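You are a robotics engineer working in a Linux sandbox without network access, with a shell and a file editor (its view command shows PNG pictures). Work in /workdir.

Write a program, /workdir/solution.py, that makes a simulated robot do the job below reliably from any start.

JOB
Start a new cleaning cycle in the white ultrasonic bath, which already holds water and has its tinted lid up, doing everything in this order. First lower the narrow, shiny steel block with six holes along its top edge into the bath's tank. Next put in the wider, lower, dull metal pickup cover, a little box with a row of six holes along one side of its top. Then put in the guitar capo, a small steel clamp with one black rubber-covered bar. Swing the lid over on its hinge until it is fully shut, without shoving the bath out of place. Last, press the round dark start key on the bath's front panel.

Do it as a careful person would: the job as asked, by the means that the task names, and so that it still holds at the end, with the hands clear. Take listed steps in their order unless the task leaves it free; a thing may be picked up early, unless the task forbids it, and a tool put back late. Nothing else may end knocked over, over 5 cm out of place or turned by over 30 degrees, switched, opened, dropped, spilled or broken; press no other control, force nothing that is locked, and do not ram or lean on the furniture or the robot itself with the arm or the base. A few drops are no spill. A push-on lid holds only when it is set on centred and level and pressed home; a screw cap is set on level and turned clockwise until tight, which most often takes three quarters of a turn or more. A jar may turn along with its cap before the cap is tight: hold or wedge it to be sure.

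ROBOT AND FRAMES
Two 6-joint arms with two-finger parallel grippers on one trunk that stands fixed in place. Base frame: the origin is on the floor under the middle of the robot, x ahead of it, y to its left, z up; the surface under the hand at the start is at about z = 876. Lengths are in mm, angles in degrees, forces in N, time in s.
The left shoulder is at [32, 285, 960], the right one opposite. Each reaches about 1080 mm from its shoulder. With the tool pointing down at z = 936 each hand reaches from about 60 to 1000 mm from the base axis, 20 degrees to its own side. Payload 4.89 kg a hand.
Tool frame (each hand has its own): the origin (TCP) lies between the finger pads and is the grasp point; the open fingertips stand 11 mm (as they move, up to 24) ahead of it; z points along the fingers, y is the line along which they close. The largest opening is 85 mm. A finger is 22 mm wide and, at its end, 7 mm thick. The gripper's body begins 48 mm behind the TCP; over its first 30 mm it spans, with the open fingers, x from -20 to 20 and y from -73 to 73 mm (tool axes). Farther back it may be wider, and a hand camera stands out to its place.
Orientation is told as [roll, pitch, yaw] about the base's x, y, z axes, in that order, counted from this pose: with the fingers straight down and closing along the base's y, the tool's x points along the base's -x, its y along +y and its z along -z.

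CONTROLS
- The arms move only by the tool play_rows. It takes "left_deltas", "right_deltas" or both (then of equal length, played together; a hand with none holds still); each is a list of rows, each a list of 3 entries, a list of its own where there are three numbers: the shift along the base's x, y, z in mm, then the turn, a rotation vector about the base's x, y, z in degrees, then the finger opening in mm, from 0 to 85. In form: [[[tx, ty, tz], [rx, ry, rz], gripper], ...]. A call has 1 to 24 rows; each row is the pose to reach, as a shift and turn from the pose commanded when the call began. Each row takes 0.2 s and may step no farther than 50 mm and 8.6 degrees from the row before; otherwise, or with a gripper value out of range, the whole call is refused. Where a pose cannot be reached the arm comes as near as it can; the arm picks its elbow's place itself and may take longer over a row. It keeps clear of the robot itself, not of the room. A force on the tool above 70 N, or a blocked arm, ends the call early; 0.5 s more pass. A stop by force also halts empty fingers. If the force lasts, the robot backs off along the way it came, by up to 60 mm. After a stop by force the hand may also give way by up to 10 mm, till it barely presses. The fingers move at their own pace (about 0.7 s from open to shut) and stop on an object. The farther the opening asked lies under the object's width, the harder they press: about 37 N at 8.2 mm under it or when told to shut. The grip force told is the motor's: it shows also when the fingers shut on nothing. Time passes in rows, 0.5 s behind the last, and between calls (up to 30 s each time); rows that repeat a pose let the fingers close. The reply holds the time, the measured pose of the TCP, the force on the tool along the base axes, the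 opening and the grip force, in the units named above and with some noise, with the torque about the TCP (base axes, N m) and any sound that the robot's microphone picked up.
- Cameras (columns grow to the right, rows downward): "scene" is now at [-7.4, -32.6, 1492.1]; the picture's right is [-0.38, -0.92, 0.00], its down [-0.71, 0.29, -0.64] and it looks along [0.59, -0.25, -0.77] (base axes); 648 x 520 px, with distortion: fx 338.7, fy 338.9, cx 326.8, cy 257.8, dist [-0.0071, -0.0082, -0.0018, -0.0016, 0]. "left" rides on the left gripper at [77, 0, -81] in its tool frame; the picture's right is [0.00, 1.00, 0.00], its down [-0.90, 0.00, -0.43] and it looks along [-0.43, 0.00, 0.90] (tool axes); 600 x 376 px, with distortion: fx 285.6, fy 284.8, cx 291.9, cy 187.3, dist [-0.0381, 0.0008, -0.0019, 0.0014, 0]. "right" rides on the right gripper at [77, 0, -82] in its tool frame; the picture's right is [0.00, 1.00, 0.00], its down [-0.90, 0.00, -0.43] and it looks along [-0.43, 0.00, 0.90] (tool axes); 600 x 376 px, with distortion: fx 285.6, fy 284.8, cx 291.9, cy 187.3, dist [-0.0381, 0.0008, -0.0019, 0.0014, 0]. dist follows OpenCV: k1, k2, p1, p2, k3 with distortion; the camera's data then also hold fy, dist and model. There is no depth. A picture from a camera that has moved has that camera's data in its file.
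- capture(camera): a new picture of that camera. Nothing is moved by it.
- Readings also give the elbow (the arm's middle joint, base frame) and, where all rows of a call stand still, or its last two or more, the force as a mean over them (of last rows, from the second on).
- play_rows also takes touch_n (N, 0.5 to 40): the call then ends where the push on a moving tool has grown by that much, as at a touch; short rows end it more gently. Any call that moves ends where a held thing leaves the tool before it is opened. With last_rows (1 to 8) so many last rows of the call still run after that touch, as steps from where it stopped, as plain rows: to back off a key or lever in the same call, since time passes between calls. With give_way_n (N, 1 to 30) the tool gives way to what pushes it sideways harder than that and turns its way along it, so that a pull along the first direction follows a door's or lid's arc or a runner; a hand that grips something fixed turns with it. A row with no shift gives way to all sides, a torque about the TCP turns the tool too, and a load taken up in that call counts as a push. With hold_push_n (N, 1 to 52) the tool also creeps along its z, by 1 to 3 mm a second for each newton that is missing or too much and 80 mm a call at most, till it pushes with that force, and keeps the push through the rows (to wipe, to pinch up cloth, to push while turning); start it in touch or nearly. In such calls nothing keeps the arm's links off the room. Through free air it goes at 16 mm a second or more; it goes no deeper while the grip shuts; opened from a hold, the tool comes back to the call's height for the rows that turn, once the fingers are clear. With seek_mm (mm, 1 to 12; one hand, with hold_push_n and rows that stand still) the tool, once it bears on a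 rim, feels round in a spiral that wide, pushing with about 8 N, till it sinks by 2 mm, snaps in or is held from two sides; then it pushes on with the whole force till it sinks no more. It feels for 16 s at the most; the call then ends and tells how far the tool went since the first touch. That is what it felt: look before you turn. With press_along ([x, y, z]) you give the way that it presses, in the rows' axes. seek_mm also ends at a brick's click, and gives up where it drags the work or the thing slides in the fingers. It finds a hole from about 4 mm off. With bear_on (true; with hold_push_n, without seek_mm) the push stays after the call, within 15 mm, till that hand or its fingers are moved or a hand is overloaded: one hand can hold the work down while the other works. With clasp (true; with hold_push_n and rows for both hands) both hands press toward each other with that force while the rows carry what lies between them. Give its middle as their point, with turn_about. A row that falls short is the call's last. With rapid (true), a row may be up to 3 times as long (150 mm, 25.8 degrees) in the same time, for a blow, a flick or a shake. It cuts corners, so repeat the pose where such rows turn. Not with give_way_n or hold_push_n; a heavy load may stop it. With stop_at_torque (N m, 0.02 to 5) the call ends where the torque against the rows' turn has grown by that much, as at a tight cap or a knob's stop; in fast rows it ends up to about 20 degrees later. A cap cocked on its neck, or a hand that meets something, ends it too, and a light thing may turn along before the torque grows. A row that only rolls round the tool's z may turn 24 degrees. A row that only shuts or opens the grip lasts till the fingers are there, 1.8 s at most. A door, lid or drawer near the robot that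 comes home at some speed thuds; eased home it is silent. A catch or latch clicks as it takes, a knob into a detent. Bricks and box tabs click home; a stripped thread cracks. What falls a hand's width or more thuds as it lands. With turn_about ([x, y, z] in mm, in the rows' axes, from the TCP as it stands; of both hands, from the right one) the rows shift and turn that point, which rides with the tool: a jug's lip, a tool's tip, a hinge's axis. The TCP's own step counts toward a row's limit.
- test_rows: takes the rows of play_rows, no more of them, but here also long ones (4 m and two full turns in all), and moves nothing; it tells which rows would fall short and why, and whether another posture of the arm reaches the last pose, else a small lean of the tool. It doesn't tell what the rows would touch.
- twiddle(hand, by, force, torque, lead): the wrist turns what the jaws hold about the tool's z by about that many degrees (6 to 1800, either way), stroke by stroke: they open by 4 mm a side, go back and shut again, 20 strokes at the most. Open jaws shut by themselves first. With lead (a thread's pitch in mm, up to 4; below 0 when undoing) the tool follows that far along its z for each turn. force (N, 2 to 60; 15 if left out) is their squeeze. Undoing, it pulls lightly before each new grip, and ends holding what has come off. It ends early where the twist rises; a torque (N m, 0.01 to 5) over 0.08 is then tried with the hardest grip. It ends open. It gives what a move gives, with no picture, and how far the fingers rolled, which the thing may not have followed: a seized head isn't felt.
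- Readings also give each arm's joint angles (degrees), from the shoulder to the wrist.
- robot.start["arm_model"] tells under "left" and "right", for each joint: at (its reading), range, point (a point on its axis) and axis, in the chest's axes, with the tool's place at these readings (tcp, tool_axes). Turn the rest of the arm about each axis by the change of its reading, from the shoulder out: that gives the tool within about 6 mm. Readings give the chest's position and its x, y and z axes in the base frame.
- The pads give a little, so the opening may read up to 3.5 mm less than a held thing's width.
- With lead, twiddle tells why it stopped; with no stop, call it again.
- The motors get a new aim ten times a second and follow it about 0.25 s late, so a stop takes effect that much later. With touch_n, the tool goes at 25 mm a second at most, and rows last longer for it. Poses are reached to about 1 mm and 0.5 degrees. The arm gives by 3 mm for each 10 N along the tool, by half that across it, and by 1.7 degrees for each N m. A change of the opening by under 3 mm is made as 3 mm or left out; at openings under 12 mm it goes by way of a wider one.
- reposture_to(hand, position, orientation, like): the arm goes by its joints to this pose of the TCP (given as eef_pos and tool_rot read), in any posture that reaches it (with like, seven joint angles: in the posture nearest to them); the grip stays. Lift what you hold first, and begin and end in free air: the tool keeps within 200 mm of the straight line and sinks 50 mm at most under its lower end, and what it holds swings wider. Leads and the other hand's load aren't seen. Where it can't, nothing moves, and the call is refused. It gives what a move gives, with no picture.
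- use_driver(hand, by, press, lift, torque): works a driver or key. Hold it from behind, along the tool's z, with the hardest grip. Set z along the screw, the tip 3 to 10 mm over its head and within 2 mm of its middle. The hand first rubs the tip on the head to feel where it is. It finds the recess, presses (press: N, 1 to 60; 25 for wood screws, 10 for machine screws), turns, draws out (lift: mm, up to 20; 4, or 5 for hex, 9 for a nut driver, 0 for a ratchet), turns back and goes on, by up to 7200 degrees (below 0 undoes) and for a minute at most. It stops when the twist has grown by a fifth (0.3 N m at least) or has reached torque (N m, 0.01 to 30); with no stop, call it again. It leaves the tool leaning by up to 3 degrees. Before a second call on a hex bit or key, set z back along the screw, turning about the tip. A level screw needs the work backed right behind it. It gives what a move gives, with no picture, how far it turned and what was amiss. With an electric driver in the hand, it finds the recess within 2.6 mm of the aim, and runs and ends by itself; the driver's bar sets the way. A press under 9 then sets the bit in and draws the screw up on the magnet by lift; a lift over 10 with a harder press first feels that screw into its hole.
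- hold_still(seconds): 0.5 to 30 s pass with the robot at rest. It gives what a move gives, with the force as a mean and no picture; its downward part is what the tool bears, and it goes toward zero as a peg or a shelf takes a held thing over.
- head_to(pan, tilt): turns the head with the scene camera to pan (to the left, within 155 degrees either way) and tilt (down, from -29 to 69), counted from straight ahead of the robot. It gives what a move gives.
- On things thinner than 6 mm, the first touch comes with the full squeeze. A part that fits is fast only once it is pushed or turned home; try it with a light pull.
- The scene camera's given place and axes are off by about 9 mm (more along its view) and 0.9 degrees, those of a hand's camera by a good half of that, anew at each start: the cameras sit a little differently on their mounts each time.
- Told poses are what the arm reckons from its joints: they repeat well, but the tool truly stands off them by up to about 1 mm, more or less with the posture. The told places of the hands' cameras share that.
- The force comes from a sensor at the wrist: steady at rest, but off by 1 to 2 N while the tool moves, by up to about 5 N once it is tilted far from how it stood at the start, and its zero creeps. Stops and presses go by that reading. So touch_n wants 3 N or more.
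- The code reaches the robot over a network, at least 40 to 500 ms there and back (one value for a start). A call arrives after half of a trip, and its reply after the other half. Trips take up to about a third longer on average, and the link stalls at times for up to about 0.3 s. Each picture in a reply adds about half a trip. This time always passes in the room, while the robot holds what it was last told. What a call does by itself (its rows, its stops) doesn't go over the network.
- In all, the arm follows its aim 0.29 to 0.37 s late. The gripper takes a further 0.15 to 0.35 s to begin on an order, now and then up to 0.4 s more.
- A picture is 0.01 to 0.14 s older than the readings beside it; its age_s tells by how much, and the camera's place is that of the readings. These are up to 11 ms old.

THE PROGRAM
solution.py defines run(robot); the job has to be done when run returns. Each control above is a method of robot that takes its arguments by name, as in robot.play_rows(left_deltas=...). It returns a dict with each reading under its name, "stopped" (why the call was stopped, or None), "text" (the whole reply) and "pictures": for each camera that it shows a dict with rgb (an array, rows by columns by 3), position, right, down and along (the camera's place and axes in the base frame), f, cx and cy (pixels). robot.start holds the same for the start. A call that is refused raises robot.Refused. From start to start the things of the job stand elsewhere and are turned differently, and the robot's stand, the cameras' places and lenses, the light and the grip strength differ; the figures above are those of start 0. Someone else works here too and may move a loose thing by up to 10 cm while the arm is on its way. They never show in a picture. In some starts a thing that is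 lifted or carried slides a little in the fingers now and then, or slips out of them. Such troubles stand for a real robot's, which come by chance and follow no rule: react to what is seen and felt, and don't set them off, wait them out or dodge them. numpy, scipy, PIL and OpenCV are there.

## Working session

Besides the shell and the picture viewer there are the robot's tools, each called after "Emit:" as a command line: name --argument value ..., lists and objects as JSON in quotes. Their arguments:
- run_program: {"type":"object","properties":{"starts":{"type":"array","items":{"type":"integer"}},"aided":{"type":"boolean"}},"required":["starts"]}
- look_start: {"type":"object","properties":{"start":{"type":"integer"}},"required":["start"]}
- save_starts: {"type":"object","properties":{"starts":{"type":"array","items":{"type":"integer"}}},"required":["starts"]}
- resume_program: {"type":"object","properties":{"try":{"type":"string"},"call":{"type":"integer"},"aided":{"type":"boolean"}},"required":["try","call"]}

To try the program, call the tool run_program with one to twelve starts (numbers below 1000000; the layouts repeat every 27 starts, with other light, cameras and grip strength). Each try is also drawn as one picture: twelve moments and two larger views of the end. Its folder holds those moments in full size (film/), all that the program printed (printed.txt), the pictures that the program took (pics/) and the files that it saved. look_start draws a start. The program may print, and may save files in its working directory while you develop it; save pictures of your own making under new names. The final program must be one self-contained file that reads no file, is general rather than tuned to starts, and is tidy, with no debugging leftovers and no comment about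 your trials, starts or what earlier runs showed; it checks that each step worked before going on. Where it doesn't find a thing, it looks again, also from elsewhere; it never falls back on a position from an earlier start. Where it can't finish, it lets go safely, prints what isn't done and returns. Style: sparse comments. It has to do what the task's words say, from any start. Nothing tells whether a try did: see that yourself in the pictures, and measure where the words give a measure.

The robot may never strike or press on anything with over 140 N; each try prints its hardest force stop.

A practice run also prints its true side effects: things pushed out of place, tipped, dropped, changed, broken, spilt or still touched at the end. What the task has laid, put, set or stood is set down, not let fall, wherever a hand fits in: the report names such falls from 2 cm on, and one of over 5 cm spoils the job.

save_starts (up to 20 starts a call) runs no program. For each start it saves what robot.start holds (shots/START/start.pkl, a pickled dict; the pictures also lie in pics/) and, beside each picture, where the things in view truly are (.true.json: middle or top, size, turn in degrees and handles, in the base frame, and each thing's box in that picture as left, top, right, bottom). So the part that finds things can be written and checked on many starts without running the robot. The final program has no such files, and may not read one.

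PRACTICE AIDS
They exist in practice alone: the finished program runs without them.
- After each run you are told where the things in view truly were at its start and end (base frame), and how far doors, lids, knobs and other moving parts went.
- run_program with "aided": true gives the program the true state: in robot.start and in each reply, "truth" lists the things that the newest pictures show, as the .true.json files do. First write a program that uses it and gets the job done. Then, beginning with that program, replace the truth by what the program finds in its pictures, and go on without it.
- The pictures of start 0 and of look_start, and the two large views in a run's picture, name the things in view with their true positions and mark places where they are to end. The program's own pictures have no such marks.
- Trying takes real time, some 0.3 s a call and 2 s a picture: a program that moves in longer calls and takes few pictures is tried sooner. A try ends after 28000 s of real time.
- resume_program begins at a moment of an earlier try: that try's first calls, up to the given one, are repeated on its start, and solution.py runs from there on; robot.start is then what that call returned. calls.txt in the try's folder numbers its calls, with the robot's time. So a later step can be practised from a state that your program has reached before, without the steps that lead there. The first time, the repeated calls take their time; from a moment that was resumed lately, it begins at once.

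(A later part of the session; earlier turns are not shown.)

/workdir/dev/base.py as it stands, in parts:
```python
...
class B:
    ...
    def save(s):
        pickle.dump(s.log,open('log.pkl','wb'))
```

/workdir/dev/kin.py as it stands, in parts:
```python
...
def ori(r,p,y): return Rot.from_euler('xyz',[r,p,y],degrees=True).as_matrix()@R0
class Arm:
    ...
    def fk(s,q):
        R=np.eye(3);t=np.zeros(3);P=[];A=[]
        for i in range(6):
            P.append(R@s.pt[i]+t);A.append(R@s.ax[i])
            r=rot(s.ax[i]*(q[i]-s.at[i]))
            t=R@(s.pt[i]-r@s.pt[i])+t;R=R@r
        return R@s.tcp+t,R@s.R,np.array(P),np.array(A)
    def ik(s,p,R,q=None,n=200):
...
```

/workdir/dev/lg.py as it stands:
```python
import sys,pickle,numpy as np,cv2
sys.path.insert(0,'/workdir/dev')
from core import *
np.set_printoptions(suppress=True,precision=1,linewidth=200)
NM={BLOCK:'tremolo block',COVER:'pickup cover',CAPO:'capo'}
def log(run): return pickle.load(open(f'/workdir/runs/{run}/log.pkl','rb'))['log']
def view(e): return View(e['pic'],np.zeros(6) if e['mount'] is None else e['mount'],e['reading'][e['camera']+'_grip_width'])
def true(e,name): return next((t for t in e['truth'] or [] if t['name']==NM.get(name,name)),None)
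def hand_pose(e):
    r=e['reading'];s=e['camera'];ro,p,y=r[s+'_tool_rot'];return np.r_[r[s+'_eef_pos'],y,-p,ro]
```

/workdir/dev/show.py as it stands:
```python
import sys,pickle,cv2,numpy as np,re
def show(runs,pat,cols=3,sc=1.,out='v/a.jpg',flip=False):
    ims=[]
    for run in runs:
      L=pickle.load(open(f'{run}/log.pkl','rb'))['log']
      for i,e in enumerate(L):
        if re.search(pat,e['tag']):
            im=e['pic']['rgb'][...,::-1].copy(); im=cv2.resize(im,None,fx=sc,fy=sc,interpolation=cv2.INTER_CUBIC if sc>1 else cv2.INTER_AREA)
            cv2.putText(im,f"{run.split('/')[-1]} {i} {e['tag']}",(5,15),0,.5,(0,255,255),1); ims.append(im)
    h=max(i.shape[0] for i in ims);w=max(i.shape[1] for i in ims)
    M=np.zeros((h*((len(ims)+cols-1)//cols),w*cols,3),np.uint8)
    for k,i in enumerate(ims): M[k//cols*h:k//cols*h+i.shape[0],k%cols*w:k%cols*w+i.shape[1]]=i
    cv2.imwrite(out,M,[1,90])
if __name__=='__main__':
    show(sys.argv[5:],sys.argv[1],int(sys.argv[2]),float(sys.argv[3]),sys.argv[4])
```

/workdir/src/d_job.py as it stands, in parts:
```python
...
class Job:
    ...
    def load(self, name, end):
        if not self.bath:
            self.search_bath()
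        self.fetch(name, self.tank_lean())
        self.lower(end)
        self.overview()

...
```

```bash
cd /workdir && tail -22 runs/009_start115/trace.txt | cut -c1-150; ls runs/009_start115 runs/009_start115/film; cat dev/kin.py | head -40; python - <<'E'
import pickle
s=pickle.load(open('runs/009_start115/log.pkl','rb'))['start']
import json; print(json.dumps(s['arm_model']['right'])[:1500])
E
```

```text
!!! TROUBLE the right hand was held up: stopped in row 12 (right hand): the arm was blocked (upper arm on something outside); the commanded pose is no
    least_lean 23
#108 182.3 search<fetch r [372.7, -705.3, 1157.4] [0.2, -4.4, 1.5] F [-0.4, -0.6, -0.3] w 85.1 0.0 stopped in row 3 (right hand): the arm was blocked 
!!! TROUBLE the right hand was held up: stopped in row 3 (right hand): the arm was blocked (upper arm on something outside); the commanded pose is now
    least_lean 23
#111 184.0 search<fetch r [371.8, -711.6, 1159.9] [0.2, -4.0, 1.2] F [0.1, 0.1, -0.3] w 85.1 0.1 stopped in row 3 (right hand): the arm was blocked (u
!!! TROUBLE the right hand was held up: stopped in row 3 (right hand): the arm was blocked (upper arm on something outside); the commanded pose is now
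    least_lean 23
#114 185.6 search<fetch r [372.2, -712.1, 1160.8] [0.1, -4.1, 1.1] F [-0.1, -0.3, 0.0] w 85.1 0.1 stopped in row 3 (right hand): the arm was blocked (
!!! TROUBLE the right hand was held up: stopped in row 3 (right hand): the arm was blocked (upper arm on something outside); the commanded pose is now
    least_lean 23
#117 187.3 search<fetch r [372.4, -712.9, 1161.3] [0.0, -4.1, 1.0] F [-0.3, 0.0, -0.1] w 85.1 0.0 stopped in row 3 (right hand): the arm was blocked (
!!! TROUBLE the right hand was held up: stopped in row 3 (right hand): the arm was blocked (upper arm on something outside); the commanded pose is now
    least_lean 23
#120 189.2 search<fetch r [372.3, -714.2, 1162.0] [-0.2, -4.1, 0.9] F [-0.4, -0.2, 0.1] w 85.1 0.1 stopped in row 3 (right hand): the arm was blocked 
!!! TROUBLE the right hand was held up: stopped in row 3 (right hand): the arm was blocked (upper arm on something outside); the commanded pose is now
    least_lean 23
#123 191.4 search<fetch r [372.5, -715.2, 1162.7] [-0.2, -4.1, 0.8] F [-0.2, -0.4, 0.1] w 85.1 0.1 stopped in row 3 (right hand): the arm was blocked 
!!! TROUBLE the right hand was held up: stopped in row 3 (right hand): the arm was blocked (upper arm on something outside); the commanded pose is now
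#124 192.6 park<leave r [372.7, -711.8, 1163.8] [-0.2, -4.0, 0.8] F [-0.2, 0.0, 0.5] w 85.1 0.0 stopped in row 3 (right hand): the arm was blocked (up
!!! TROUBLE the right hand was held up: stopped in row 3 (right hand): the arm was blocked (upper arm on something outside); the commanded pose is now
#125 194.8 park<leave r [359.8, -560.7, 1244.3] [-0.3, -0.1, 0.2] F [-0.1, -1.2, -0.1] w 85.1 0.1 
runs/009_start115:
calls.txt
film
film.png
log.pkl
pics
printed.txt
solution.py
trace.txt

runs/009_start115/film:
00_0s.png
01_15s.png
02_37s.png
03_52s.png
04_68s.png
05_80s.png
06_103s.png
07_115s.png
08_130s.png
09_146s.png
10_178s.png
11_195s.png
import numpy as np, pickle
from scipy.spatial.transform import Rotation as Rot
R0=np.diag([-1.,1,-1])
def rot(v): return Rot.from_rotvec(np.radians(v)).as_matrix()
def ori(r,p,y): return Rot.from_euler('xyz',[r,p,y],degrees=True).as_matrix()@R0
class Arm:
    def __init__(s,start,side):
        m=start['arm_model'][side]; s.c=np.array(start['chest position'])
        s.idx=[0,1,3,4,5,6]
        s.at=np.array(m['at'])[s.idx]; s.rng=np.array(m['range'])[s.idx]
        s.pt=np.array(m['point'])[s.idx]+s.c; s.ax=np.array(m['axis'])[s.idx]; s.ax/=np.linalg.norm(s.ax,axis=1)[:,None]
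        s.tcp=np.array(m['tcp'])+s.c; s.R=np.array(m['tool_axes']).T
    def fk(s,q):
        R=np.eye(3);t=np.zeros(3);P=[];A=[]
        for i in range(6):
            P.append(R@s.pt[i]+t);A.append(R@s.ax[i])
            r=rot(s.ax[i]*(q[i]-s.at[i]))
            t=R@(s.pt[i]-r@s.pt[i])+t;R=R@r
        return R@s.tcp+t,R@s.R,np.array(P),np.array(A)
    def ik(s,p,R,q=None,n=200):
        q=np.array(s.at if q is None else q,float)
        for _ in range(n):
            t,Rc,P,A=s.fk(q)
            e=np.r_[p-t,300*Rot.from_matrix(R@Rc.T).as_rotvec()]
            if np.linalg.norm(e)<.05:break
            J=np.vstack([np.cross(A,t-P).T,300*A.T])
            d=np.degrees(J.T@np.linalg.solve(J@J.T+100*np.eye(6),e))
            q=np.clip(q+d*min(1,10/np.abs(d).max()),s.rng[:,0],s.rng[:,1])
        return q,np.linalg.norm(e)
if __name__=='__main__':
    d=pickle.load(open('shots/0/start.pkl','rb'))
    a=Arm(d,'left')
    np.set_printoptions(precision=0,suppress=True,linewidth=200)
    for b in [(960,40),(966,65),(960,90),(910,-10),(969,373),(910,190)]:
      for z in (935,1050):
        for lean in (10,15,20,25,30):
            q,e=a.ik(np.array([b[0],b[1],z]),ori(0,-lean,0))
            P=a.fk(q)[2]
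            print(b,z,lean,q,round(e,1),P[2],P[3],P[4])
{"at": [36.42, 2.74, 0.0, 77.1, 79.87, 90.0, 36.46], "range": [[-170.0, 170.0], [-95.0, 112.0], [0.0, 0.0], [2.0, 164.0], [-66.0, 273.0], [-170.0, 170.0], [-175.0, 175.0]], "point": [[60.0, -420.0, 0.0], [-21.9, -309.0, 0.0], [-21.9, -309.0, 0.0], [72.2, -402.3, 424.5], [382.7, -173.2, 493.7], [307.3, -71.0, 493.7], [387.8, -11.6, 393.7]], "axis": [[0.0, 0.0, 1.0], [-0.5937, 0.8047, 0.0], [0.0, 0.0, 0.0], [-0.5937, 0.8047, 0.0], [0.5937, -0.8047, 0.0], [-0.8047, -0.5937, -0.0006], [0.0005, 0.0003, -1.0]], "slides": [false, false, false, false, false, false, false], "tcp": [387.9, -11.6, 251.7], "tool_axes": [[-1.0, 0.0007, -0.0005], [0.0007, 1.0, 0.0003], [0.0005, 0.0003, -1.0]]}
```

View /workdir/runs/009_start115/film.png

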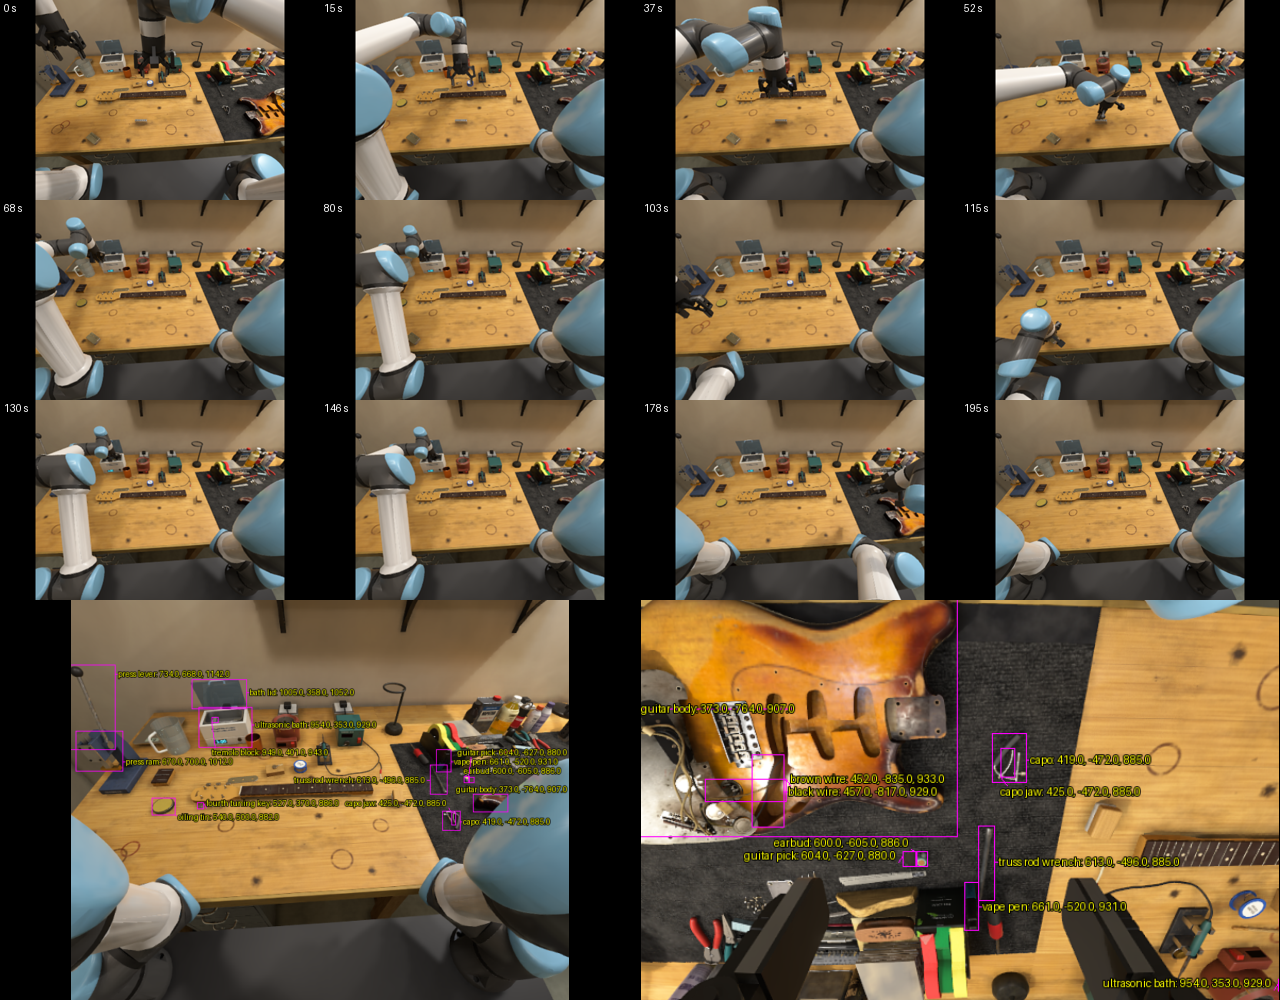

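```bash
cd /workdir && cat > dev/t2.py <<'E'
from lg import *
from kin import *
import json,glob
s=pickle.load(open('/workdir/runs/009_start115/log.pkl','rb'))['start']
a=Arm(s,'right')
for p,pi in (([372.7,-696.7,1154],-4.9),([372.5,-715,1162],-4),([371,-760,1170],0),([360,-560,1246],0)):
    q,e=a.ik(np.array(p),ori(0,pi,0)); print(p,q,a.fk(q)[2][1])
for k in range(27):
    T={}
    for f in glob.glob(f'/workdir/shots/{k}/pics/*.true.json'):
        j=json.load(open(f))
        for t in (j if isinstance(j,list) else j.get('things',j.get('truth',[]))): T[t['name']]=t
    st=pickle.load(open(f'/workdir/shots/{k}/start.pkl','rb'))
    c=np.array(T['capo']['centre'],float) if 'capo' in T else None
    g=T.get('guitar neck',{}).get('centre')
    if c is None: print(k,'unseen',g); continue
    qs=[a.ik(c+d,ori(0,l,0),q=[-30,0,90,90,90,-30])[0][0] for d,l in (([0,0,20],0),([-8,-25,250],0),([0,0,20],-16))]
    print(k,g,c[:2],np.array(qs),st['chest position'])
E
cd dev; python t2.py; grep -h " r \[" ../runs/00[89]*/trace.txt | awk -F'[][]' '{split($2,a,", "); print atan2(a[2]+420,a[1]-60)*57.3, $0}' | sort -n | head -5 | cut -c1-120
```

```text
[372.7, -696.7, 1154] [-62.9 -15.3 102.2  89.1  85.6 -62.8] [ 182.7 -357.1  959.9]
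[372.5, -715, 1162] [-63.7 -13.   99.1  87.9  86.4 -63.6] [ 183.5 -358.7  959.9]
[371, -760, 1170] [-64.5  -6.7  92.3  85.6  90.  -64.5] [ 184.4 -360.4  959.9]
[360, -560, 1246] [-48.9 -22.8  92.5  69.6  90.  -48.9] [ 163.8 -329.2  959.9]
0 None [ 472. -778.] [-55.2 -57.4 -61.7] [-0.1, 0.1, 960.2]
1 None [ 596. -909.] [-53.  -54.7 -57.6] [0.0, -0.1, 960.0]
2 [580.0, -207.0, 891.0] [ 567. -721.] [-43.8 -46.1 -48.9] [0.0, 0.0, 959.9]
3 [580.0, -207.0, 891.0] [ 624. -843.] [-47.8 -49.7 -52.2] [0.2, 0.0, 960.0]
4 None [ 617. -660.] [-36.1 -38.5 -40.3] [0.1, 0.1, 959.8]
5 [580.0, -207.0, 891.0] [ 480. -726.] [-51.  -53.5 -57.6] [-0.1, 0.0, 960.1]
6 None [ 674. -843.] [-44.9 -46.7 -48.9] [-0.0, 0.1, 959.9]
7 None [ 419. -472.] [-29.9 -34.3 -36.9] [0.1, -0.2, 959.9]
8 None [ 453. -485.] [-29.1 -33.  -35. ] [-0.0, 0.1, 960.1]
9 [580.0, -157.0, 891.0] [ 462. -706.] [-51.2 -53.8 -58.2] [0.2, -0.0, 960.1]
10 None [ 624. -843.] [-47.8 -49.7 -52.2] [-0.1, 0.2, 960.0]
11 [630.0, -257.0, 891.0] [ 517. -772.] [-51.  -53.2 -56.8] [0.1, -0.1, 960.2]
12 [630.0, -157.0, 891.0] [ 672. -677.] [-34.4 -36.6 -38.1] [0.0, 0.1, 960.3]
13 None [ 497. -809.] [-54.9 -57.  -60.9] [-0.2, -0.0, 959.9]
14 [580.0, -207.0, 891.0] [ 624. -843.] [-47.8 -49.7 -52.2] [0.0, -0.0, 960.0]
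15 None [ 534. -720.] [-46.2 -48.5 -51.7] [0.1, -0.1, 960.0]
16 [580.0, -157.0, 891.0] [ 555. -653.] [-39.4 -42.  -44.5] [-0.2, 0.0, 960.2]
17 [580.0, -257.0, 891.0] [ 507. -749.] [-50.3 -52.6 -56.3] [0.0, -0.0, 959.9]
18 None [ 496. -747.] [-51.1 -53.4 -57.3] [0.0, -0.0, 959.8]
19 [580.0, -307.0, 891.0] [ 624. -943.] [-52.9 -54.5 -57.1] [-0.1, -0.1, 960.1]
20 [580.0, -157.0, 891.0] [ 624. -793.] [-44.9 -46.9 -49.3] [-0.1, 0.1, 960.0]
21 None [ 534. -721.] [-46.2 -48.6 -51.8] [-0.1, 0.1, 960.1]
22 [580.0, 93.0, 891.0] [ 401. -499.] [-35.6 -39.9 -44.1] [-0.1, -0.1, 959.8]
23 [580.0, -257.0, 891.0] [ 624. -780.] [-44.1 -46.1 -48.5] [0.1, 0.1, 960.1]
24 [580.0, -257.0, 891.0] [ 624. -893.] [-50.5 -52.2 -54.8] [-0.1, -0.2, 960.1]
25 None [ 671. -695.] [-35.8 -37.9 -39.5] [0.1, 0.2, 959.9]
26 None [ 517. -684.] [-44.7 -47.3 -50.6] [-0.2, -0.1, 960.1]
-61.8572 #420 678.2 search<inspect r [370.2, -999.8, 1169.8] [0.2, -0.1, 0.0] F [0.3, 0.4, 0.2] w 85.2 0.1 
-61.8347 #444 710.8 search<fetch r [370.6, -1000.0, 1169.6] [0.0, -0.1, 0.0] F [0.3, 0.7, 0.0] w 85.2 0.0 
-47.6336 #103 152.4 search<fetch r [370.5, -760.4, 1168.7] [0.1, 0.1, -0.1] F [0.3, 0.4, 0.1] w 85.3 0.0 
-47.6328 #102 189.2 search<fetch r [370.6, -760.5, 1169.2] [0.2, -0.3, -0.1] F [0.1, 0.4, 0.8] w 85.0 0.1 
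-47.6085 #101 170.3 search<fetch r [370.5, -760.1, 1168.3] [0.1, 0.2, -0.2] F [0.6, 0.4, -0.2] w 85.0 0.0 
```

```bash
cd /workdir && for s in 119 121; do echo == $s; grep -v "room\|   test\|inspect<\|take<\|least_lean\|free_spot\|plan\|pic \|TRUE bath\|recover" runs/009_start$s/trace.txt | awk '/TRUE capo/{f=1} f' | grep "TRUE\|TROUBLE\|lower<\|lift" | sed -E 's/ F \[.*\] w/ w/; s/stopped in row/row/; s/\(left hand\).*//; s/^      TRUE/ =>/' | tr '\n' '~' | sed 's/~ =>/ =>/g' | tr '~' '\n' | cut -c1-150 | head -48; done
```

```text
== 119
 => capo [517.0, -772.0, 885.0] 103.0 0 => start key [892.0, -10.0, 902.0] -0.0
#45 55.5 lift<fetch l [425.1, -245.8, 941.6] [-0.2, -35.1, -77.8] w 14.0 32.6  => tremolo block [427.0, -255.0, 909.0] -78.0 0
#46 56.7 lift<fetch l [424.7, -246.1, 991.6] [-0.2, -35.0, -77.8] w 14.0 33.2  => tremolo block [427.0, -255.0, 959.0] -78.0 0
#47 59.0 lower<load l [542.7, -142.5, 1010.2] [0.0, -35.2, -23.9] w 0.0 26.2 row 9  => tremolo block [523.0, -172.0, 894.0] -35.0 1
!!! TROUBLE the left hand was held up: row 9 
!!! TROUBLE the steel block slipped out => tremolo block [523.0, -172.0, 894.0] -35.0 0 => tremolo block [522.0, -172.0, 894.0] -35.0 0
#70 84.6 lift<fetch l [515.2, -167.7, 941.7] [-0.1, -34.8, -35.1] w 14.0 33.1  => tremolo block [522.0, -173.0, 910.0] -35.0 0
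#71 85.8 lift<fetch l [514.6, -167.2, 990.8] [-0.1, -34.7, -35.1] w 14.0 32.8  => tremolo block [522.0, -172.0, 956.0] -35.0 0
#72 89.2 lower<load l [803.4, 86.4, 1050.9] [0.3, -35.3, -0.4] w 0.0 25.4 row 15  => tremolo block [778.0, 57.0, 895.0] -2.0 0
!!! TROUBLE the left hand was held up: row 15 
!!! TROUBLE the steel block slipped out => tremolo block [778.0, 57.0, 894.0] -2.0 0 => tremolo block [778.0, 56.0, 894.0] -1.0 1
#95 111.7 lift<fetch l [768.4, 56.2, 941.6] [-0.2, -34.4, -1.7] w 14.0 32.7  => tremolo block [778.0, 56.0, 909.0] -1.0 1
#96 113.6 lift<fetch l [767.7, 57.0, 1060.1] [-0.2, -34.5, -1.6] w 14.0 32.9  => tremolo block [778.0, 57.0, 1028.0] -1.0 1
#97 114.9 lower<load l [803.6, 86.5, 1051.0] [-0.4, -35.1, 0.1] w 14.0 32.8  => tremolo block [814.0, 87.0, 1019.0] 0.0 1
#99 117.7 lower<load l [953.4, 86.2, 1042.6] [0.2, -35.2, -0.2] w 14.0 32.8  => tremolo block [963.0, 86.0, 1010.0] 0.0 1 => tremolo block [964.0, 86.
#101 118.8 lower<load l [950.1, 87.2, 1041.9] [0.2, -35.1, -0.2] w 14.0 33.1  => tremolo block [961.0, 87.0, 1010.0] 0.0 1
#102 119.7 lower<load l [951.5, 87.1, 1042.2] [-0.2, -34.4, 0.5] w 14.0 33.1  => tremolo block [961.0, 87.0, 1010.0] 1.0 1
#103 122.9 lower<load l [950.4, 87.4, 983.3] [0.2, -35.1, 0.3] w 14.0 32.9  => tremolo block [961.0, 88.0, 951.0] 1.0 1
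#104 125.1 lower<load l [950.7, 86.6, 975.6] [0.1, -35.3, -0.1] w 14.0 32.2 row 8  => tremolo block [961.0, 87.0, 943.0] 0.0 1
#105 126.8 lower<load l [950.7, 86.5, 975.7] [0.1, -35.3, -0.1] w 19.5 0.1  => tremolo block [961.0, 87.0, 943.0] 0.0 0
#106 128.3 lower<load l [950.7, 86.6, 1018.1] [0.1, -35.3, -0.1] w 19.5 0.0  => pickup cover [345.0, 143.0, 885.0] -6.0 0
#130 157.2 lift<fetch l [337.4, 143.7, 921.8] [0.0, -33.0, -5.5] w 37.8 32.7  => pickup cover [345.0, 143.0, 900.0] -6.0 0
#131 158.5 lift<fetch l [337.1, 143.9, 972.3] [0.0, -32.9, -5.5] w 37.8 32.9  => pickup cover [345.0, 143.0, 951.0] -6.0 0
#132 162.8 lower<load l [802.3, 26.4, 1031.6] [-0.4, -33.0, 0.4] w 37.8 32.9  => pickup cover [810.0, 26.0, 1004.0] 0.0 1 => pickup cover [810.0, 26.0
#134 165.8 lower<load l [952.8, 26.9, 1024.7] [0.3, -33.2, -0.4] w 37.8 32.7  => pickup cover [961.0, 27.0, 997.0] 0.0 1 => pickup cover [962.0, 27.0,
#136 166.8 lower<load l [953.7, 27.6, 1022.6] [-0.2, -33.0, 0.4] w 37.8 32.7  => pickup cover [962.0, 27.0, 995.0] 0.0 0
#137 167.7 lower<load l [951.7, 28.1, 1023.3] [-0.3, -33.0, -0.1] w 37.8 33.4  => pickup cover [960.0, 28.0, 996.0] 0.0 0
#138 170.9 lower<load l [952.6, 27.4, 963.8] [0.5, -32.6, -0.1] w 37.8 32.7  => pickup cover [961.0, 28.0, 937.0] 0.0 0
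#139 172.6 lower<load l [952.9, 26.9, 961.4] [0.3, -32.9, -0.1] w 37.8 33.0 row 5  => pickup cover [961.0, 27.0, 934.0] 0.0 0
#140 174.3 lower<load l [953.0, 27.2, 961.4] [0.2, -32.8, 0.0] w 42.9 0.1  => tremolo block [961.0, 88.0, 943.0] -1.0 3
#145 183.3 lower<load l [950.1, 69.5, 1018.3] [0.1, -33.3, 0.0] w 0.0 27.0  => tremolo block [961.0, 87.0, 943.0] -1.0 0 => capo [517.0, -772.0, 885.0
#198 257.4 lift<fetch r [513.1, -780.8, 918.9] [0.1, 0.0, -84.1] w 39.8 32.7  => capo [516.0, -773.0, 899.0] 104.0 0
#199 258.7 lift<fetch r [513.1, -780.3, 969.1] [0.1, 0.0, -84.1] w 39.8 32.4  => capo [516.0, -773.0, 949.0] 104.0 0 => capo [417.0, -167.0, 955.0] 16
#224 307.1 lift<fetch l [390.4, -1.4, 917.6] [0.4, -32.8, 1.6] w 39.8 32.3  => capo [390.0, 3.0, 896.0] -172.0 0
#225 308.4 lift<fetch l [390.6, -1.2, 967.5] [0.5, -32.8, 1.6] w 39.8 33.1  => capo [390.0, 3.0, 945.0] -172.0 0
#226 312.2 lower<load l [808.8, 43.9, 1027.5] [-0.2, -33.0, 0.0] w 39.8 32.3  => capo [808.0, 48.0, 1005.0] -172.0 2
#228 315.0 lower<load l [959.9, 44.2, 1017.8] [-0.2, -33.0, -0.1] w 39.8 32.7  => capo [959.0, 48.0, 995.0] -172.0 2
#230 318.2 lower<load l [960.3, 43.9, 970.5] [-0.2, -33.0, 0.5] w 39.8 32.5 row 12  => capo [959.0, 48.0, 948.0] -172.0 0
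#231 319.7 lower<load l [958.8, 43.7, 1017.7] [0.4, -33.0, 0.2] w 39.8 32.1  => capo [958.0, 48.0, 995.0] -172.0 0
#232 320.6 lower<load l [959.9, 46.2, 1018.3] [-0.2, -32.9, -0.1] w 39.8 32.2  => capo [959.0, 50.0, 996.0] -172.0 0
#233 321.4 lower<load l [960.0, 46.4, 1018.3] [-0.2, -32.9, 0.0] w 39.8 33.0 
#234 324.4 lower<load l [960.0, 47.2, 970.4] [0.3, -33.1, 0.2] w 39.4 32.2 row 12  => capo [959.0, 51.0, 948.0] -172.0 0
#235 325.9 lower<load l [958.9, 46.3, 1017.1] [-0.1, -32.9, 0.0] w 39.4 32.5  => capo [958.0, 50.0, 995.0] -172.0 1
#236 326.8 lower<load l [959.5, 41.1, 1019.3] [0.3, -33.1, 0.2] w 39.4 32.3  => capo [959.0, 45.0, 997.0] -172.0 0
#237 327.7 lower<load l [959.2, 41.0, 1017.9] [-0.3, -32.9, 0.0] w 39.4 31.9  => capo [958.0, 45.0, 996.0] -172.0 1
#238 330.7 lower<load l [959.8, 40.9, 970.4] [-0.3, -33.2, 0.0] w 39.4 32.8 row 12  => capo [959.0, 44.0, 948.0] -172.0 0
#239 332.2 lower<load l [959.8, 40.9, 1017.3] [0.5, -32.9, 0.1] w 39.4 32.2  => capo [959.0, 45.0, 995.0] -172.0 1
!!! TROUBLE the capo did not go down into the tank => capo [959.0, 45.0, 1013.0] -172.0 1 => capo [739.0, 44.0, 1014.0] -172.0 1 => capo [390.0, 2.0, 
== 121
 => capo [497.0, -809.0, 885.0] -169.0 0 => start key [892.0, -10.0, 902.0] -0.0 => tremolo block [430.0, -119.0, 894.0] -147.0 1
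#41 58.1 lift<fetch l [422.5, -123.7, 941.2] [0.3, -33.0, 33.7] w 0.0 20.4 row 2  => tremolo block [430.0, -118.0, 894.0] -145.0 0
!!! TROUBLE the left hand was held up: row 2 
!!! TROUBLE the steel block slipped out => tremolo block [430.0, -117.0, 894.0] -145.0 1
#63 87.7 lift<fetch l [422.8, -122.2, 940.4] [0.0, -32.9, 35.0] w 14.0 27.6  => tremolo block [430.0, -117.0, 908.0] -145.0 1
#64 89.1 lift<fetch l [422.9, -122.8, 990.7] [0.0, -32.9, 35.0] w 14.0 27.9  => tremolo block [430.0, -118.0, 959.0] -145.0 1
#65 93.4 lower<load l [801.8, 88.7, 1051.5] [0.0, -32.8, -0.3] w 14.0 27.8  => tremolo block [810.0, 88.0, 1019.0] 179.0 1 => tremolo block [811.0, 88
#67 96.5 lower<load l [951.5, 87.9, 1043.6] [-0.2, -33.1, -0.3] w 14.0 28.1  => tremolo block [960.0, 87.0, 1007.0] 180.0 1 => tremolo block [961.0, 8
#69 98.0 lower<load l [952.0, 87.8, 1041.7] [0.5, -33.1, -0.1] w 14.0 27.4  => tremolo block [961.0, 88.0, 1005.0] -180.0 0
#70 99.0 lower<load l [951.4, 88.2, 1043.3] [-0.1, -32.9, 0.2] w 14.0 27.6  => tremolo block [960.0, 88.0, 1006.0] -180.0 1
#71 102.3 lower<load l [951.8, 87.9, 985.1] [-0.1, -33.0, 0.2] w 14.0 28.0  => tremolo block [960.0, 88.0, 948.0] -180.0 1
#72 104.1 lower<load l [951.9, 88.3, 979.9] [-0.1, -32.9, 0.2] w 14.0 28.0 row 6  => tremolo block [960.0, 88.0, 943.0] -180.0 0
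#73 105.8 lower<load l [951.9, 88.3, 980.1] [-0.1, -32.9, 0.2] w 19.6 0.1  => tremolo block [961.0, 88.0, 943.0] -180.0 0
#74 107.4 lower<load l [951.9, 88.5, 1017.9] [-0.1, -32.9, 0.2] w 19.6 0.0  => pickup cover [486.0, 34.0, 885.0] 85.0 0
#96 138.9 lift<fetch l [486.9, 41.5, 921.1] [-0.2, -32.8, -94.5] w 38.0 27.7  => pickup cover [486.0, 34.0, 900.0] 85.0 0
#97 140.4 lift<fetch l [486.5, 41.7, 971.0] [-0.2, -32.8, -94.5] w 38.0 28.2  => pickup cover [486.0, 34.0, 950.0] 85.0 0
#98 145.4 lower<load l [802.6, 28.0, 1031.7] [0.0, -33.0, 0.2] w 38.0 27.8  => pickup cover [810.0, 28.0, 1001.0] -180.0 1
#100 148.6 lower<load l [952.3, 28.0, 1024.4] [0.0, -33.1, 0.2] w 38.0 27.4  => pickup cover [960.0, 28.0, 994.0] -180.0 1 => pickup cover [960.0, 28.
#102 150.1 lower<load l [951.4, 28.6, 1022.7] [0.0, -33.1, 0.2] w 38.0 27.8  => pickup cover [959.0, 28.0, 992.0] -180.0 1
#103 153.3 lower<load l [951.9, 29.1, 964.5] [0.0, -33.1, 0.2] w 38.0 28.1  => pickup cover [960.0, 29.0, 934.0] -180.0 1
#104 154.8 lower<load l [951.7, 29.1, 964.2] [0.0, -33.1, 0.2] w 38.0 27.7 row 4  => pickup cover [960.0, 29.0, 934.0] -180.0 0
#105 156.6 lower<load l [951.7, 29.1, 1023.1] [0.0, -33.0, 0.2] w 38.0 27.4  => pickup cover [959.0, 29.0, 992.0] -180.0 2
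#106 157.7 lower<load l [951.7, 31.9, 1023.5] [0.0, -33.1, 0.2] w 38.0 27.1  => pickup cover [959.0, 32.0, 992.0] -180.0 2
#107 160.9 lower<load l [951.8, 31.6, 965.1] [0.2, -32.7, 0.1] w 38.0 27.3  => pickup cover [960.0, 31.0, 934.0] -180.0 0
#108 162.4 lower<load l [951.8, 31.6, 965.1] [0.2, -32.7, 0.1] w 38.0 27.9 row 3 
#109 164.4 lower<load l [951.8, 31.7, 965.1] [0.2, -32.7, -0.4] w 43.2 0.1  => pickup cover [960.0, 31.0, 934.0] 180.0 0 => tremolo block [960.0, 89.0
#114 174.0 lower<load l [949.1, 70.9, 1017.9] [0.0, -33.1, 0.2] w 0.0 21.3  => tremolo block [960.0, 88.0, 943.0] 180.0 0 => capo [497.0, -810.0, 885.
#167 258.3 lift<fetch r [505.9, -810.5, 918.0] [0.0, -0.1, 5.3] w 40.4 28.2  => capo [497.0, -808.0, 900.0] -172.0 0
#168 259.7 lift<fetch r [505.7, -810.2, 976.6] [0.0, -0.1, 5.2] w 40.4 27.4  => capo [497.0, -808.0, 958.0] -172.0 0 => capo [416.0, -198.0, 958.0] -1
#195 314.8 lift<fetch l [388.7, 1.2, 917.1] [-0.2, -33.2, -2.7] w 39.6 27.9  => capo [389.0, 5.0, 895.0] -176.0 0
#196 316.2 lift<fetch l [388.6, 1.0, 967.4] [-0.2, -33.2, -2.7] w 39.6 27.9  => capo [390.0, 5.0, 945.0] -176.0 0
#197 320.3 lower<load l [809.5, 45.0, 1026.3] [0.5, -33.0, -0.3] w 39.6 27.8  => capo [810.0, 49.0, 1005.0] -174.0 1
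#199 323.5 lower<load l [958.6, 45.4, 1018.6] [-0.4, -33.2, 0.2] w 39.6 28.1  => capo [960.0, 49.0, 997.0] -174.0 0
#201 324.9 lower<load l [960.0, 45.1, 1018.1] [-0.2, -32.7, 0.1] w 39.6 27.5  => capo [961.0, 49.0, 996.0] -174.0 1
#202 326.0 lower<load l [959.2, 45.5, 1017.7] [0.4, -32.9, -0.2] w 39.6 27.6  => capo [960.0, 49.0, 996.0] -174.0 1
#203 329.2 lower<load l [959.2, 45.4, 969.8] [0.2, -33.4, -0.1] w 39.6 27.5 row 12  => capo [960.0, 49.0, 948.0] -173.0 0
#204 331.0 lower<load l [958.7, 45.5, 1017.5] [-0.2, -32.6, 0.1] w 39.6 28.0  => capo [959.0, 49.0, 996.0] -173.0 1
#205 332.1 lower<load l [959.4, 47.3, 1018.5] [0.2, -33.3, -0.1] w 39.6 28.1  => capo [960.0, 51.0, 997.0] -173.0 0
#206 333.1 lower<load l [958.7, 48.7, 1017.5] [-0.4, -33.1, -0.3] w 39.6 27.3  => capo [959.0, 52.0, 996.0] -174.0 1
#207 336.3 lower<load l [959.5, 48.3, 970.0] [-0.2, -32.7, 0.1] w 39.6 27.2 row 12  => capo [960.0, 52.0, 948.0] -173.0 0
#208 337.9 lower<load l [958.8, 48.7, 1017.5] [0.3, -32.8, -0.2] w 39.6 27.6  => capo [960.0, 52.0, 996.0] -173.0 0
#209 338.9 lower<load l [958.8, 42.2, 1018.5] [0.1, -33.4, -0.1] w 39.6 26.8  => capo [960.0, 46.0, 997.0] -173.0 0
#210 340.0 lower<load l [959.1, 42.0, 1017.2] [-0.3, -32.7, 0.1] w 39.6 27.7  => capo [960.0, 46.0, 995.0] -173.0 0
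#211 343.1 lower<load l [959.4, 42.3, 969.9] [0.1, -33.4, -0.1] w 39.6 27.5 row 12  => capo [960.0, 46.0, 948.0] -173.0 0
#212 344.8 lower<load l [959.4, 42.7, 1017.6] [0.3, -32.8, -0.2] w 39.6 27.4  => capo [960.0, 46.0, 996.0] -173.0 1
!!! TROUBLE the capo did not go down into the tank => capo [960.0, 46.0, 1014.0] -173.0 1 => capo [740.0, 47.0, 1014.0] -173.0 1 => capo [389.0, 4.0, 
#243 394.1 lift<fetch l [388.5, 1.0, 916.9] [-0.1, -32.9, 0.7] w 39.6 27.4  => capo [389.0, 5.0, 895.0] -172.0 0
#244 395.6 lift<fetch l [388.8, 0.9, 968.0] [-0.1, -32.9, 0.7] w 39.6 27.4  => capo [390.0, 5.0, 946.0] -172.0 0
```

```bash
cd /workdir && for s in 119 121 120 117; do echo == $s; grep -B3 -A2 "nudge<" runs/009_start$s/trace.txt | grep -v "bath lid" | sed -E 's/stopped in row/row/; s/\(left hand\).*//; s/^      TRUE/ =>/' | tr '\n' '~' | sed 's/~ =>/ =>/g' | tr '~' '\n' | cut -c1-210; done; python dev/show.py 'overview<load' 3 0.8 v/a.jpg runs/009_start119 runs/009_start121 runs/009_start120 runs/009_start117
```

```text
== 119
 => pickup cover [961.0, 27.0, 934.0] 0.0 0
#140 174.3 lower<load l [953.0, 27.2, 961.4] [0.2, -32.8, 0.0] F [1.3, 2.0, 1.3] w 42.9 0.1 
#141 175.4 nudge<lower l [952.5, 27.0, 976.2] [0.3, -32.9, -0.1] F [0.4, 0.2, 0.1] w 43.3 0.1 
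#142 177.2 nudge<lower l [952.4, 27.0, 976.0] [0.3, -32.9, -0.1] F [0.1, 0.1, 0.1] w 0.0 26.6 
#143 180.6 nudge<lower l [950.6, 63.6, 958.4] [0.2, -33.2, 0.0] F [0.7, -0.4, 1.5] w 0.0 26.8 row 12 
#144 181.6 nudge<lower l [950.4, 69.3, 964.9] [0.1, -33.3, 0.0] F [-0.4, -0.2, 0.3] w 0.0 26.9  => tremolo block [961.0, 88.0, 943.0] -1.0 3
#145 183.3 lower<load l [950.1, 69.5, 1018.3] [0.1, -33.3, 0.0] F [0.3, 0.4, -0.4] w 0.0 27.0 
== 121
#109 164.4 lower<load l [951.8, 31.7, 965.1] [0.2, -32.7, -0.4] F [-0.1, -1.0, 0.0] w 43.2 0.1  => pickup cover [960.0, 31.0, 934.0] 180.0 0
#110 165.7 nudge<lower l [951.9, 31.6, 975.5] [0.2, -32.6, -0.4] F [-0.9, -0.6, -0.9] w 43.2 0.1 
#111 167.7 nudge<lower l [951.9, 31.7, 976.2] [0.2, -32.7, -0.4] F [-0.9, -0.8, -1.0] w 0.0 21.3 
#112 170.9 nudge<lower l [949.8, 64.9, 959.5] [0.1, -33.0, 0.1] F [-0.1, -0.9, -0.1] w 0.0 21.3 row 11 
#113 172.2 nudge<lower l [949.8, 70.7, 966.1] [0.0, -33.1, 0.2] F [-0.7, -0.7, -1.1] w 0.0 21.1  => tremolo block [960.0, 89.0, 943.0] 180.0 3
== 120
 => pickup cover [961.0, 129.0, 934.0] 0.0 0
#73 124.3 lower<load l [956.0, 130.1, 954.9] [-0.2, -22.8, 0.6] F [-1.5, 0.3, 0.1] w 43.0 0.1 
#74 125.7 nudge<lower l [955.6, 130.3, 975.9] [-0.2, -22.9, 0.6] F [-1.2, -0.1, -0.3] w 43.0 0.1 
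#75 127.7 nudge<lower l [955.6, 130.4, 975.9] [-0.2, -22.9, 0.6] F [-1.2, -0.3, -1.0] w 0.0 24.1 
#76 131.0 nudge<lower l [952.9, 165.5, 955.5] [-0.2, -22.9, 0.6] F [-0.9, -0.1, 0.2] w 0.0 24.5  => pickup cover [961.0, 129.0, 935.0] 0.0 1
#77 134.2 nudge<lower l [952.8, 123.7, 955.3] [0.3, -22.9, 0.4] F [-0.9, 0.1, -0.4] w 0.0 24.8 row 12  => pickup cover [964.0, 92.0, 934.0] 11.0 0
#78 135.5 nudge<lower l [953.1, 130.0, 961.2] [0.3, -22.9, 0.4] F [-1.3, -0.1, -1.4] w 0.0 23.6 
#79 137.3 lower<load l [953.2, 130.0, 1017.3] [0.3, -22.9, 0.4] F [-0.6, -0.2, -0.8] w 0.0 24.0 
#80 139.7 overview<load l [838.5, 140.8, 1155.2] [0.0, -45.1, 0.0] F [-1.2, 0.4, -0.2] w 85.0 0.0 
== 117
 => pickup cover [912.0, 127.0, 934.0] -180.0 0
#75 110.0 lower<load l [906.1, 127.4, 955.4] [-0.4, -23.4, 0.3] F [-0.5, -0.8, 0.7] w 43.3 0.0 
#76 111.3 nudge<lower l [906.3, 127.3, 976.6] [-0.4, -23.4, 0.3] F [-0.6, -1.0, 0.3] w 43.3 0.0 
#77 113.3 nudge<lower l [906.4, 127.3, 976.5] [-0.4, -23.4, 0.3] F [-0.9, -1.0, 0.2] w 0.0 27.8 
#78 116.3 nudge<lower l [905.0, 162.4, 956.0] [0.5, -22.7, -0.1] F [-0.8, -1.1, 0.9] w 0.0 26.4  => pickup cover [911.0, 127.0, 935.0] -180.0 1
#79 119.4 nudge<lower l [904.8, 122.9, 956.3] [-0.1, -23.0, 0.7] F [-1.0, 1.1, 1.5] w 0.0 27.4 row 12  => pickup cover [912.0, 92.0, 934.0] -173.0 0
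#80 120.4 nudge<lower l [904.4, 128.3, 961.6] [-0.2, -23.0, 0.7] F [-1.1, -1.1, 0.8] w 0.0 27.1 
#81 122.1 lower<load l [904.2, 128.6, 1017.5] [-0.2, -23.0, 0.7] F [-0.9, -1.2, 0.0] w 0.0 26.7 
```

View /workdir/v/a.jpg

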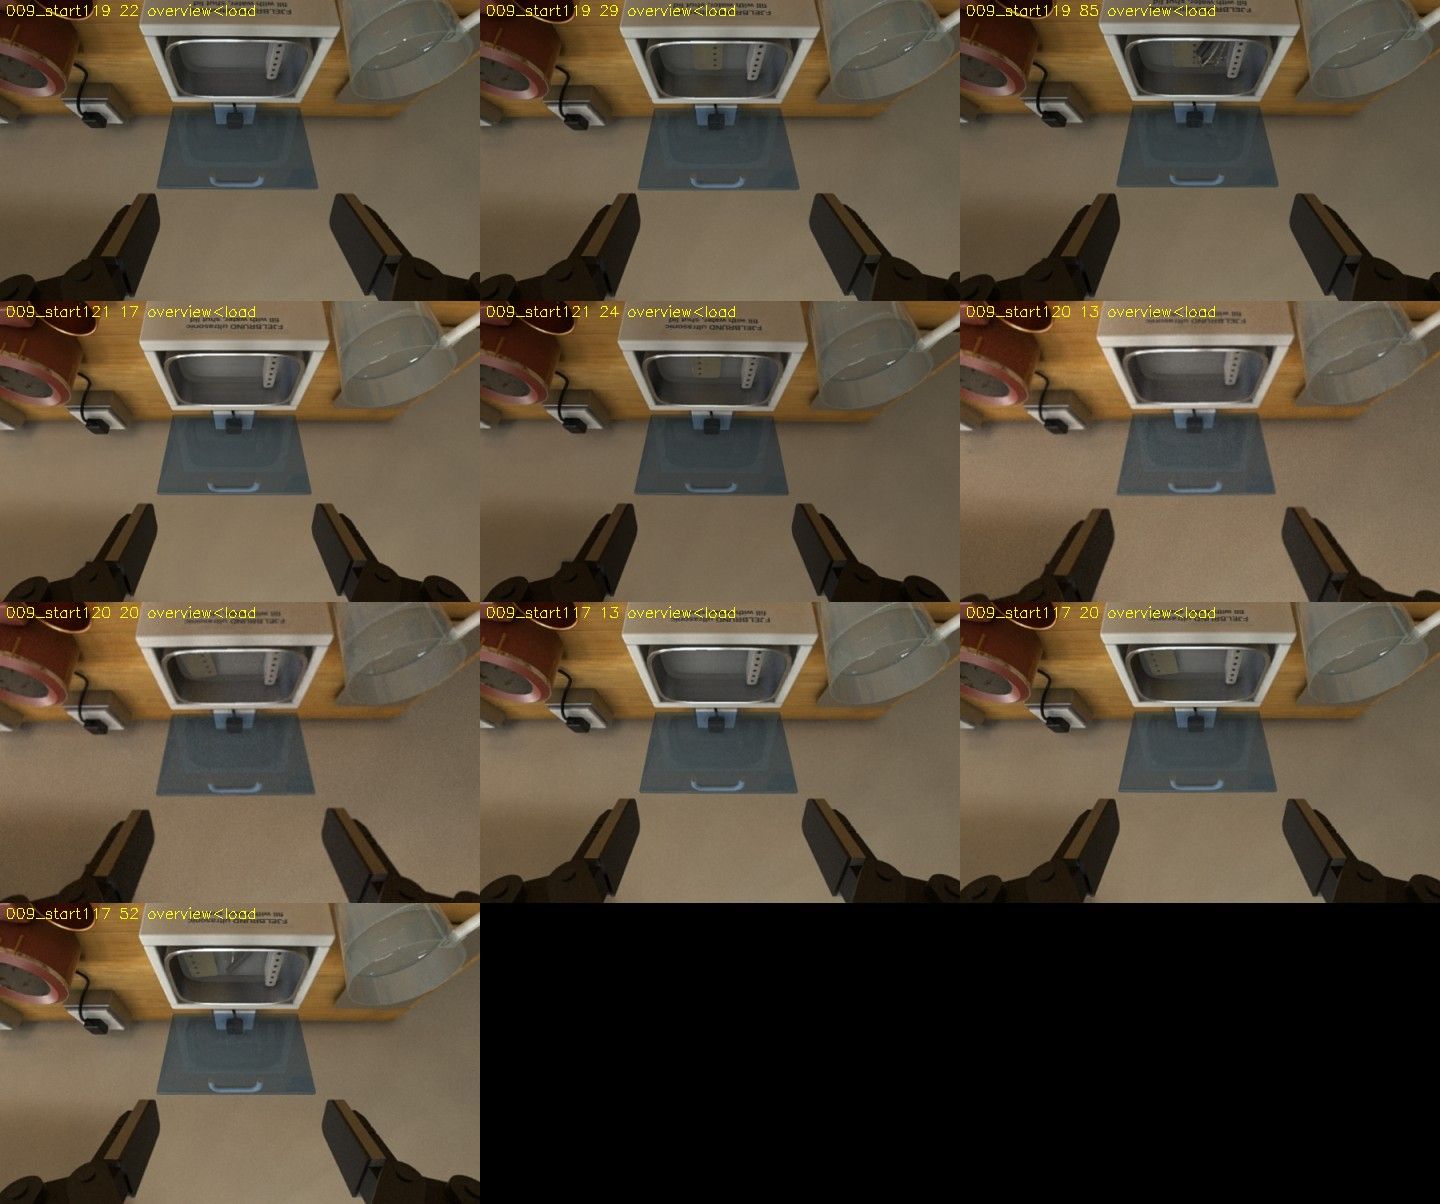

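```bash
cd /workdir && grep -B14 -A3 "#352 " runs/009_start121/trace.txt | grep -v "bath lid" | sed -E 's/stopped in row/row/; s/\(left hand\)//; s/^      TRUE/ =>/' | cut -c1-170; grep -h "find_bath" -B2 runs/009*/trace.txt | grep -A2 "sight_bath<lower" | grep find_bath | awk '{print $2}' | tr -d '(' | paste - - | sort -n | tr '\t\n' '/ '; grep -n "pic\|^#1[0-9] \|^#2[0-9] " runs/009_start119/trace.txt | head -30 | cut -c1-100; python -c "
from PIL import Image
im=Image.open('runs/008_start108/film.png'); im.crop((70,670,400,770)).resize((1320,400),Image.LANCZOS).save('v/a.jpg')"
```

```text
#345 562.8 lower<load l [959.4, 46.0, 1017.9] [0.6, -32.8, -0.2] F [-0.4, -0.4, -0.8] w 39.2 26.8 
 => capo [960.0, 50.0, 996.0] -172.0 1
#346 566.0 lower<load l [958.7, 45.2, 970.1] [-0.1, -33.1, 0.2] F [-1.3, -0.1, 0.9] w 39.2 27.1 row 12 : the force on the tool changed by as much as was asked; the comman
 => capo [959.0, 49.0, 948.0] -172.0 1
#347 567.6 lower<load l [958.6, 45.1, 1017.5] [-0.1, -33.0, -0.3] F [-0.5, -1.3, -1.5] w 39.2 27.5 
 => capo [959.0, 49.0, 996.0] -172.0 1
#348 568.6 lower<load l [959.0, 48.4, 1017.5] [-0.1, -33.0, 0.2] F [-0.6, 0.1, -1.2] w 39.2 26.8 
 => capo [959.0, 52.0, 996.0] -172.0 1
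#349 571.9 lower<load l [959.0, 48.4, 970.2] [-0.1, -33.1, 0.2] F [-0.8, -0.1, 0.8] w 39.2 26.8 row 12 : the force on the tool changed by as much as was asked; the comman
 => capo [959.0, 52.0, 948.0] -172.0 1
#350 573.7 lower<load l [959.4, 48.7, 1017.4] [0.1, -32.6, -0.4] F [-1.0, -0.3, -1.5] w 39.2 27.4 
 => capo [959.0, 52.0, 995.0] -172.0 1
#351 574.8 lower<load l [959.1, 42.5, 1018.3] [-0.1, -33.1, 0.2] F [-0.5, 0.1, -0.9] w 39.2 27.7 
 => capo [959.0, 46.0, 996.0] -172.0 1
#352 575.4 lower<load l [958.8, 42.7, 1018.1] [-0.2, -33.1, 0.2] F [-0.7, -0.2, -0.2] w 26.8 1.3 row 1 : the held thing left the tool; the commanded pose is now the measu
 => tremolo block [961.0, 87.0, 943.0] 179.0 0
 => pickup cover [958.0, 25.0, 934.0] 179.0 0
 => capo [947.0, 47.0, 959.0] -119.0 99
0.29/0.38 0.31/0.38 0.31/0.46 0.32/0.37 0.32/0.37 0.33/0.43 0.34/0.36 0.34/0.4 0.35/0.38 0.36/0.4 0.36/0.42 0.37/0.37 0.37/0.38 0.37/0.38 0.37/0.39 0.37/0.56 0.37/0.57 0.38/0.37 0.38/0.38 0.38/0.39 0.39/0.48 0.44/0.37 0.44/0.39 0.44/0.4 0.44/0.4 0.45/0.37 0.45/0.37 0.45/0.41 0.45/0.54 0.46/0.37 0.46/0.38 0.47/0.37 0.47/0.38 0.47/0.39 0.47/0.41 0.47/0.57 0.48/0.54 0.49/0.39 0.49/0.53 0.49/0.6 0.51/0.46 0.52/0.38 0.52/0.54 0.53/0.45 0.53/0.48 0.54/0.47 0.56/0.43 0.57/0.35 0.57/0.42 0.57/0.57 0.58/0.5 0.58/0.51 0.58/0.53 0.58/0.53 0.6/0.56 0.61/0.46 0.61/0.5 0.61/0.54 0.62/0.58 0.63/0.57 0.63/0.63 0.64/0.51 0.64/0.52 0.65/0.68 0.69/0.61 0.72/0.6 0.75/0.62 4:      TRUE pickup cover [345.0, 144.0, 885.0] -6.0 0
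9:#4 pic 0 take<search_bath
11:#7 pic 1 take<search_bath
13:#10 pic 2 take<search_bath
14:#12 14.7 take<search_bath l [425.1, 40.3, 1121.5] [0.0, -9.9, 70.0] F [-0.2, -0.5, -0.4] w 85.0 0
15:#13 pic 3 take<search_bath
16:#15 17.6 take<search_bath l [384.8, 119.4, 1080.9] [0.3, -25.2, 9.8] F [0.4, -0.2, 0.8] w 85.0 0.
17:#16 pic 4 take<search_bath
19:#18 23.5 search_bath<load l [480.0, 150.2, 1160.5] [-0.2, -34.7, 0.2] F [0.0, 0.8, 0.2] w 85.0 0.
20:#19 pic 5 search_bath<load
22:#20 26.5 search_bath<load l [737.9, 36.3, 1090.0] [0.2, -25.2, 0.7] F [-0.1, -0.3, 0.3] w 85.0 0.
23:#21 pic 6 sight_bath<search_bath
33:#31 pic 7 search<fetch
36:#34 pic 8 inspect<fetch
38:#36 pic 9 inspect<fetch
40:#38 pic 10 inspect<fetch
45:#40 48.6 pick<fetch l [425.4, -246.5, 981.7] [0.1, -34.7, -78.5] F [0.9, 0.6, 0.4] w 32.0 0.1 
46:#41 pic 11 pick<fetch
48:#42 49.6 pick<fetch l [425.7, -245.5, 981.7] [-0.2, -35.1, -78.3] F [1.8, 0.7, 0.5] w 32.0 0.0 
49:#43 52.7 pick<fetch l [425.3, -246.1, 926.6] [-0.2, -35.1, -77.8] F [1.2, 0.4, -0.1] w 32.0 0.0 
50:#44 54.4 pick<fetch l [425.3, -246.1, 926.6] [-0.2, -35.1, -77.8] F [1.2, 0.5, -0.1] w 14.0 32.5 
69:#58 pic 12 inspect<fetch
71:#60 pic 13 inspect<fetch
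73:#62 pic 14 inspect<fetch
78:#64 76.6 pick<fetch l [515.7, -167.8, 981.0] [-0.2, -34.8, -34.6] F [0.7, 0.2, 0.8] w 32.0 0.1 
79:#65 pic 15 pick<fetch
81:#66 77.6 pick<fetch l [515.1, -167.1, 981.0] [-0.1, -34.8, -35.1] F [1.1, 0.4, 0.8] w 32.0 0.0 
82:#67 78.5 pick<fetch l [514.9, -167.6, 982.2] [0.0, -35.3, -35.2] F [0.8, 0.1, 0.2] w 32.0 0.1 
83:#68 81.6 pick<fetch l [514.8, -167.1, 925.9] [0.0, -35.3, -35.2] F [0.6, 0.6, 0.4] w 32.0 0.0 
84:#69 83.5 pick<fetch l [515.0, -167.2, 926.1] [-0.2, -34.8, -35.1] F [1.2, 0.0, 1.1] w 14.0 32.8 
```

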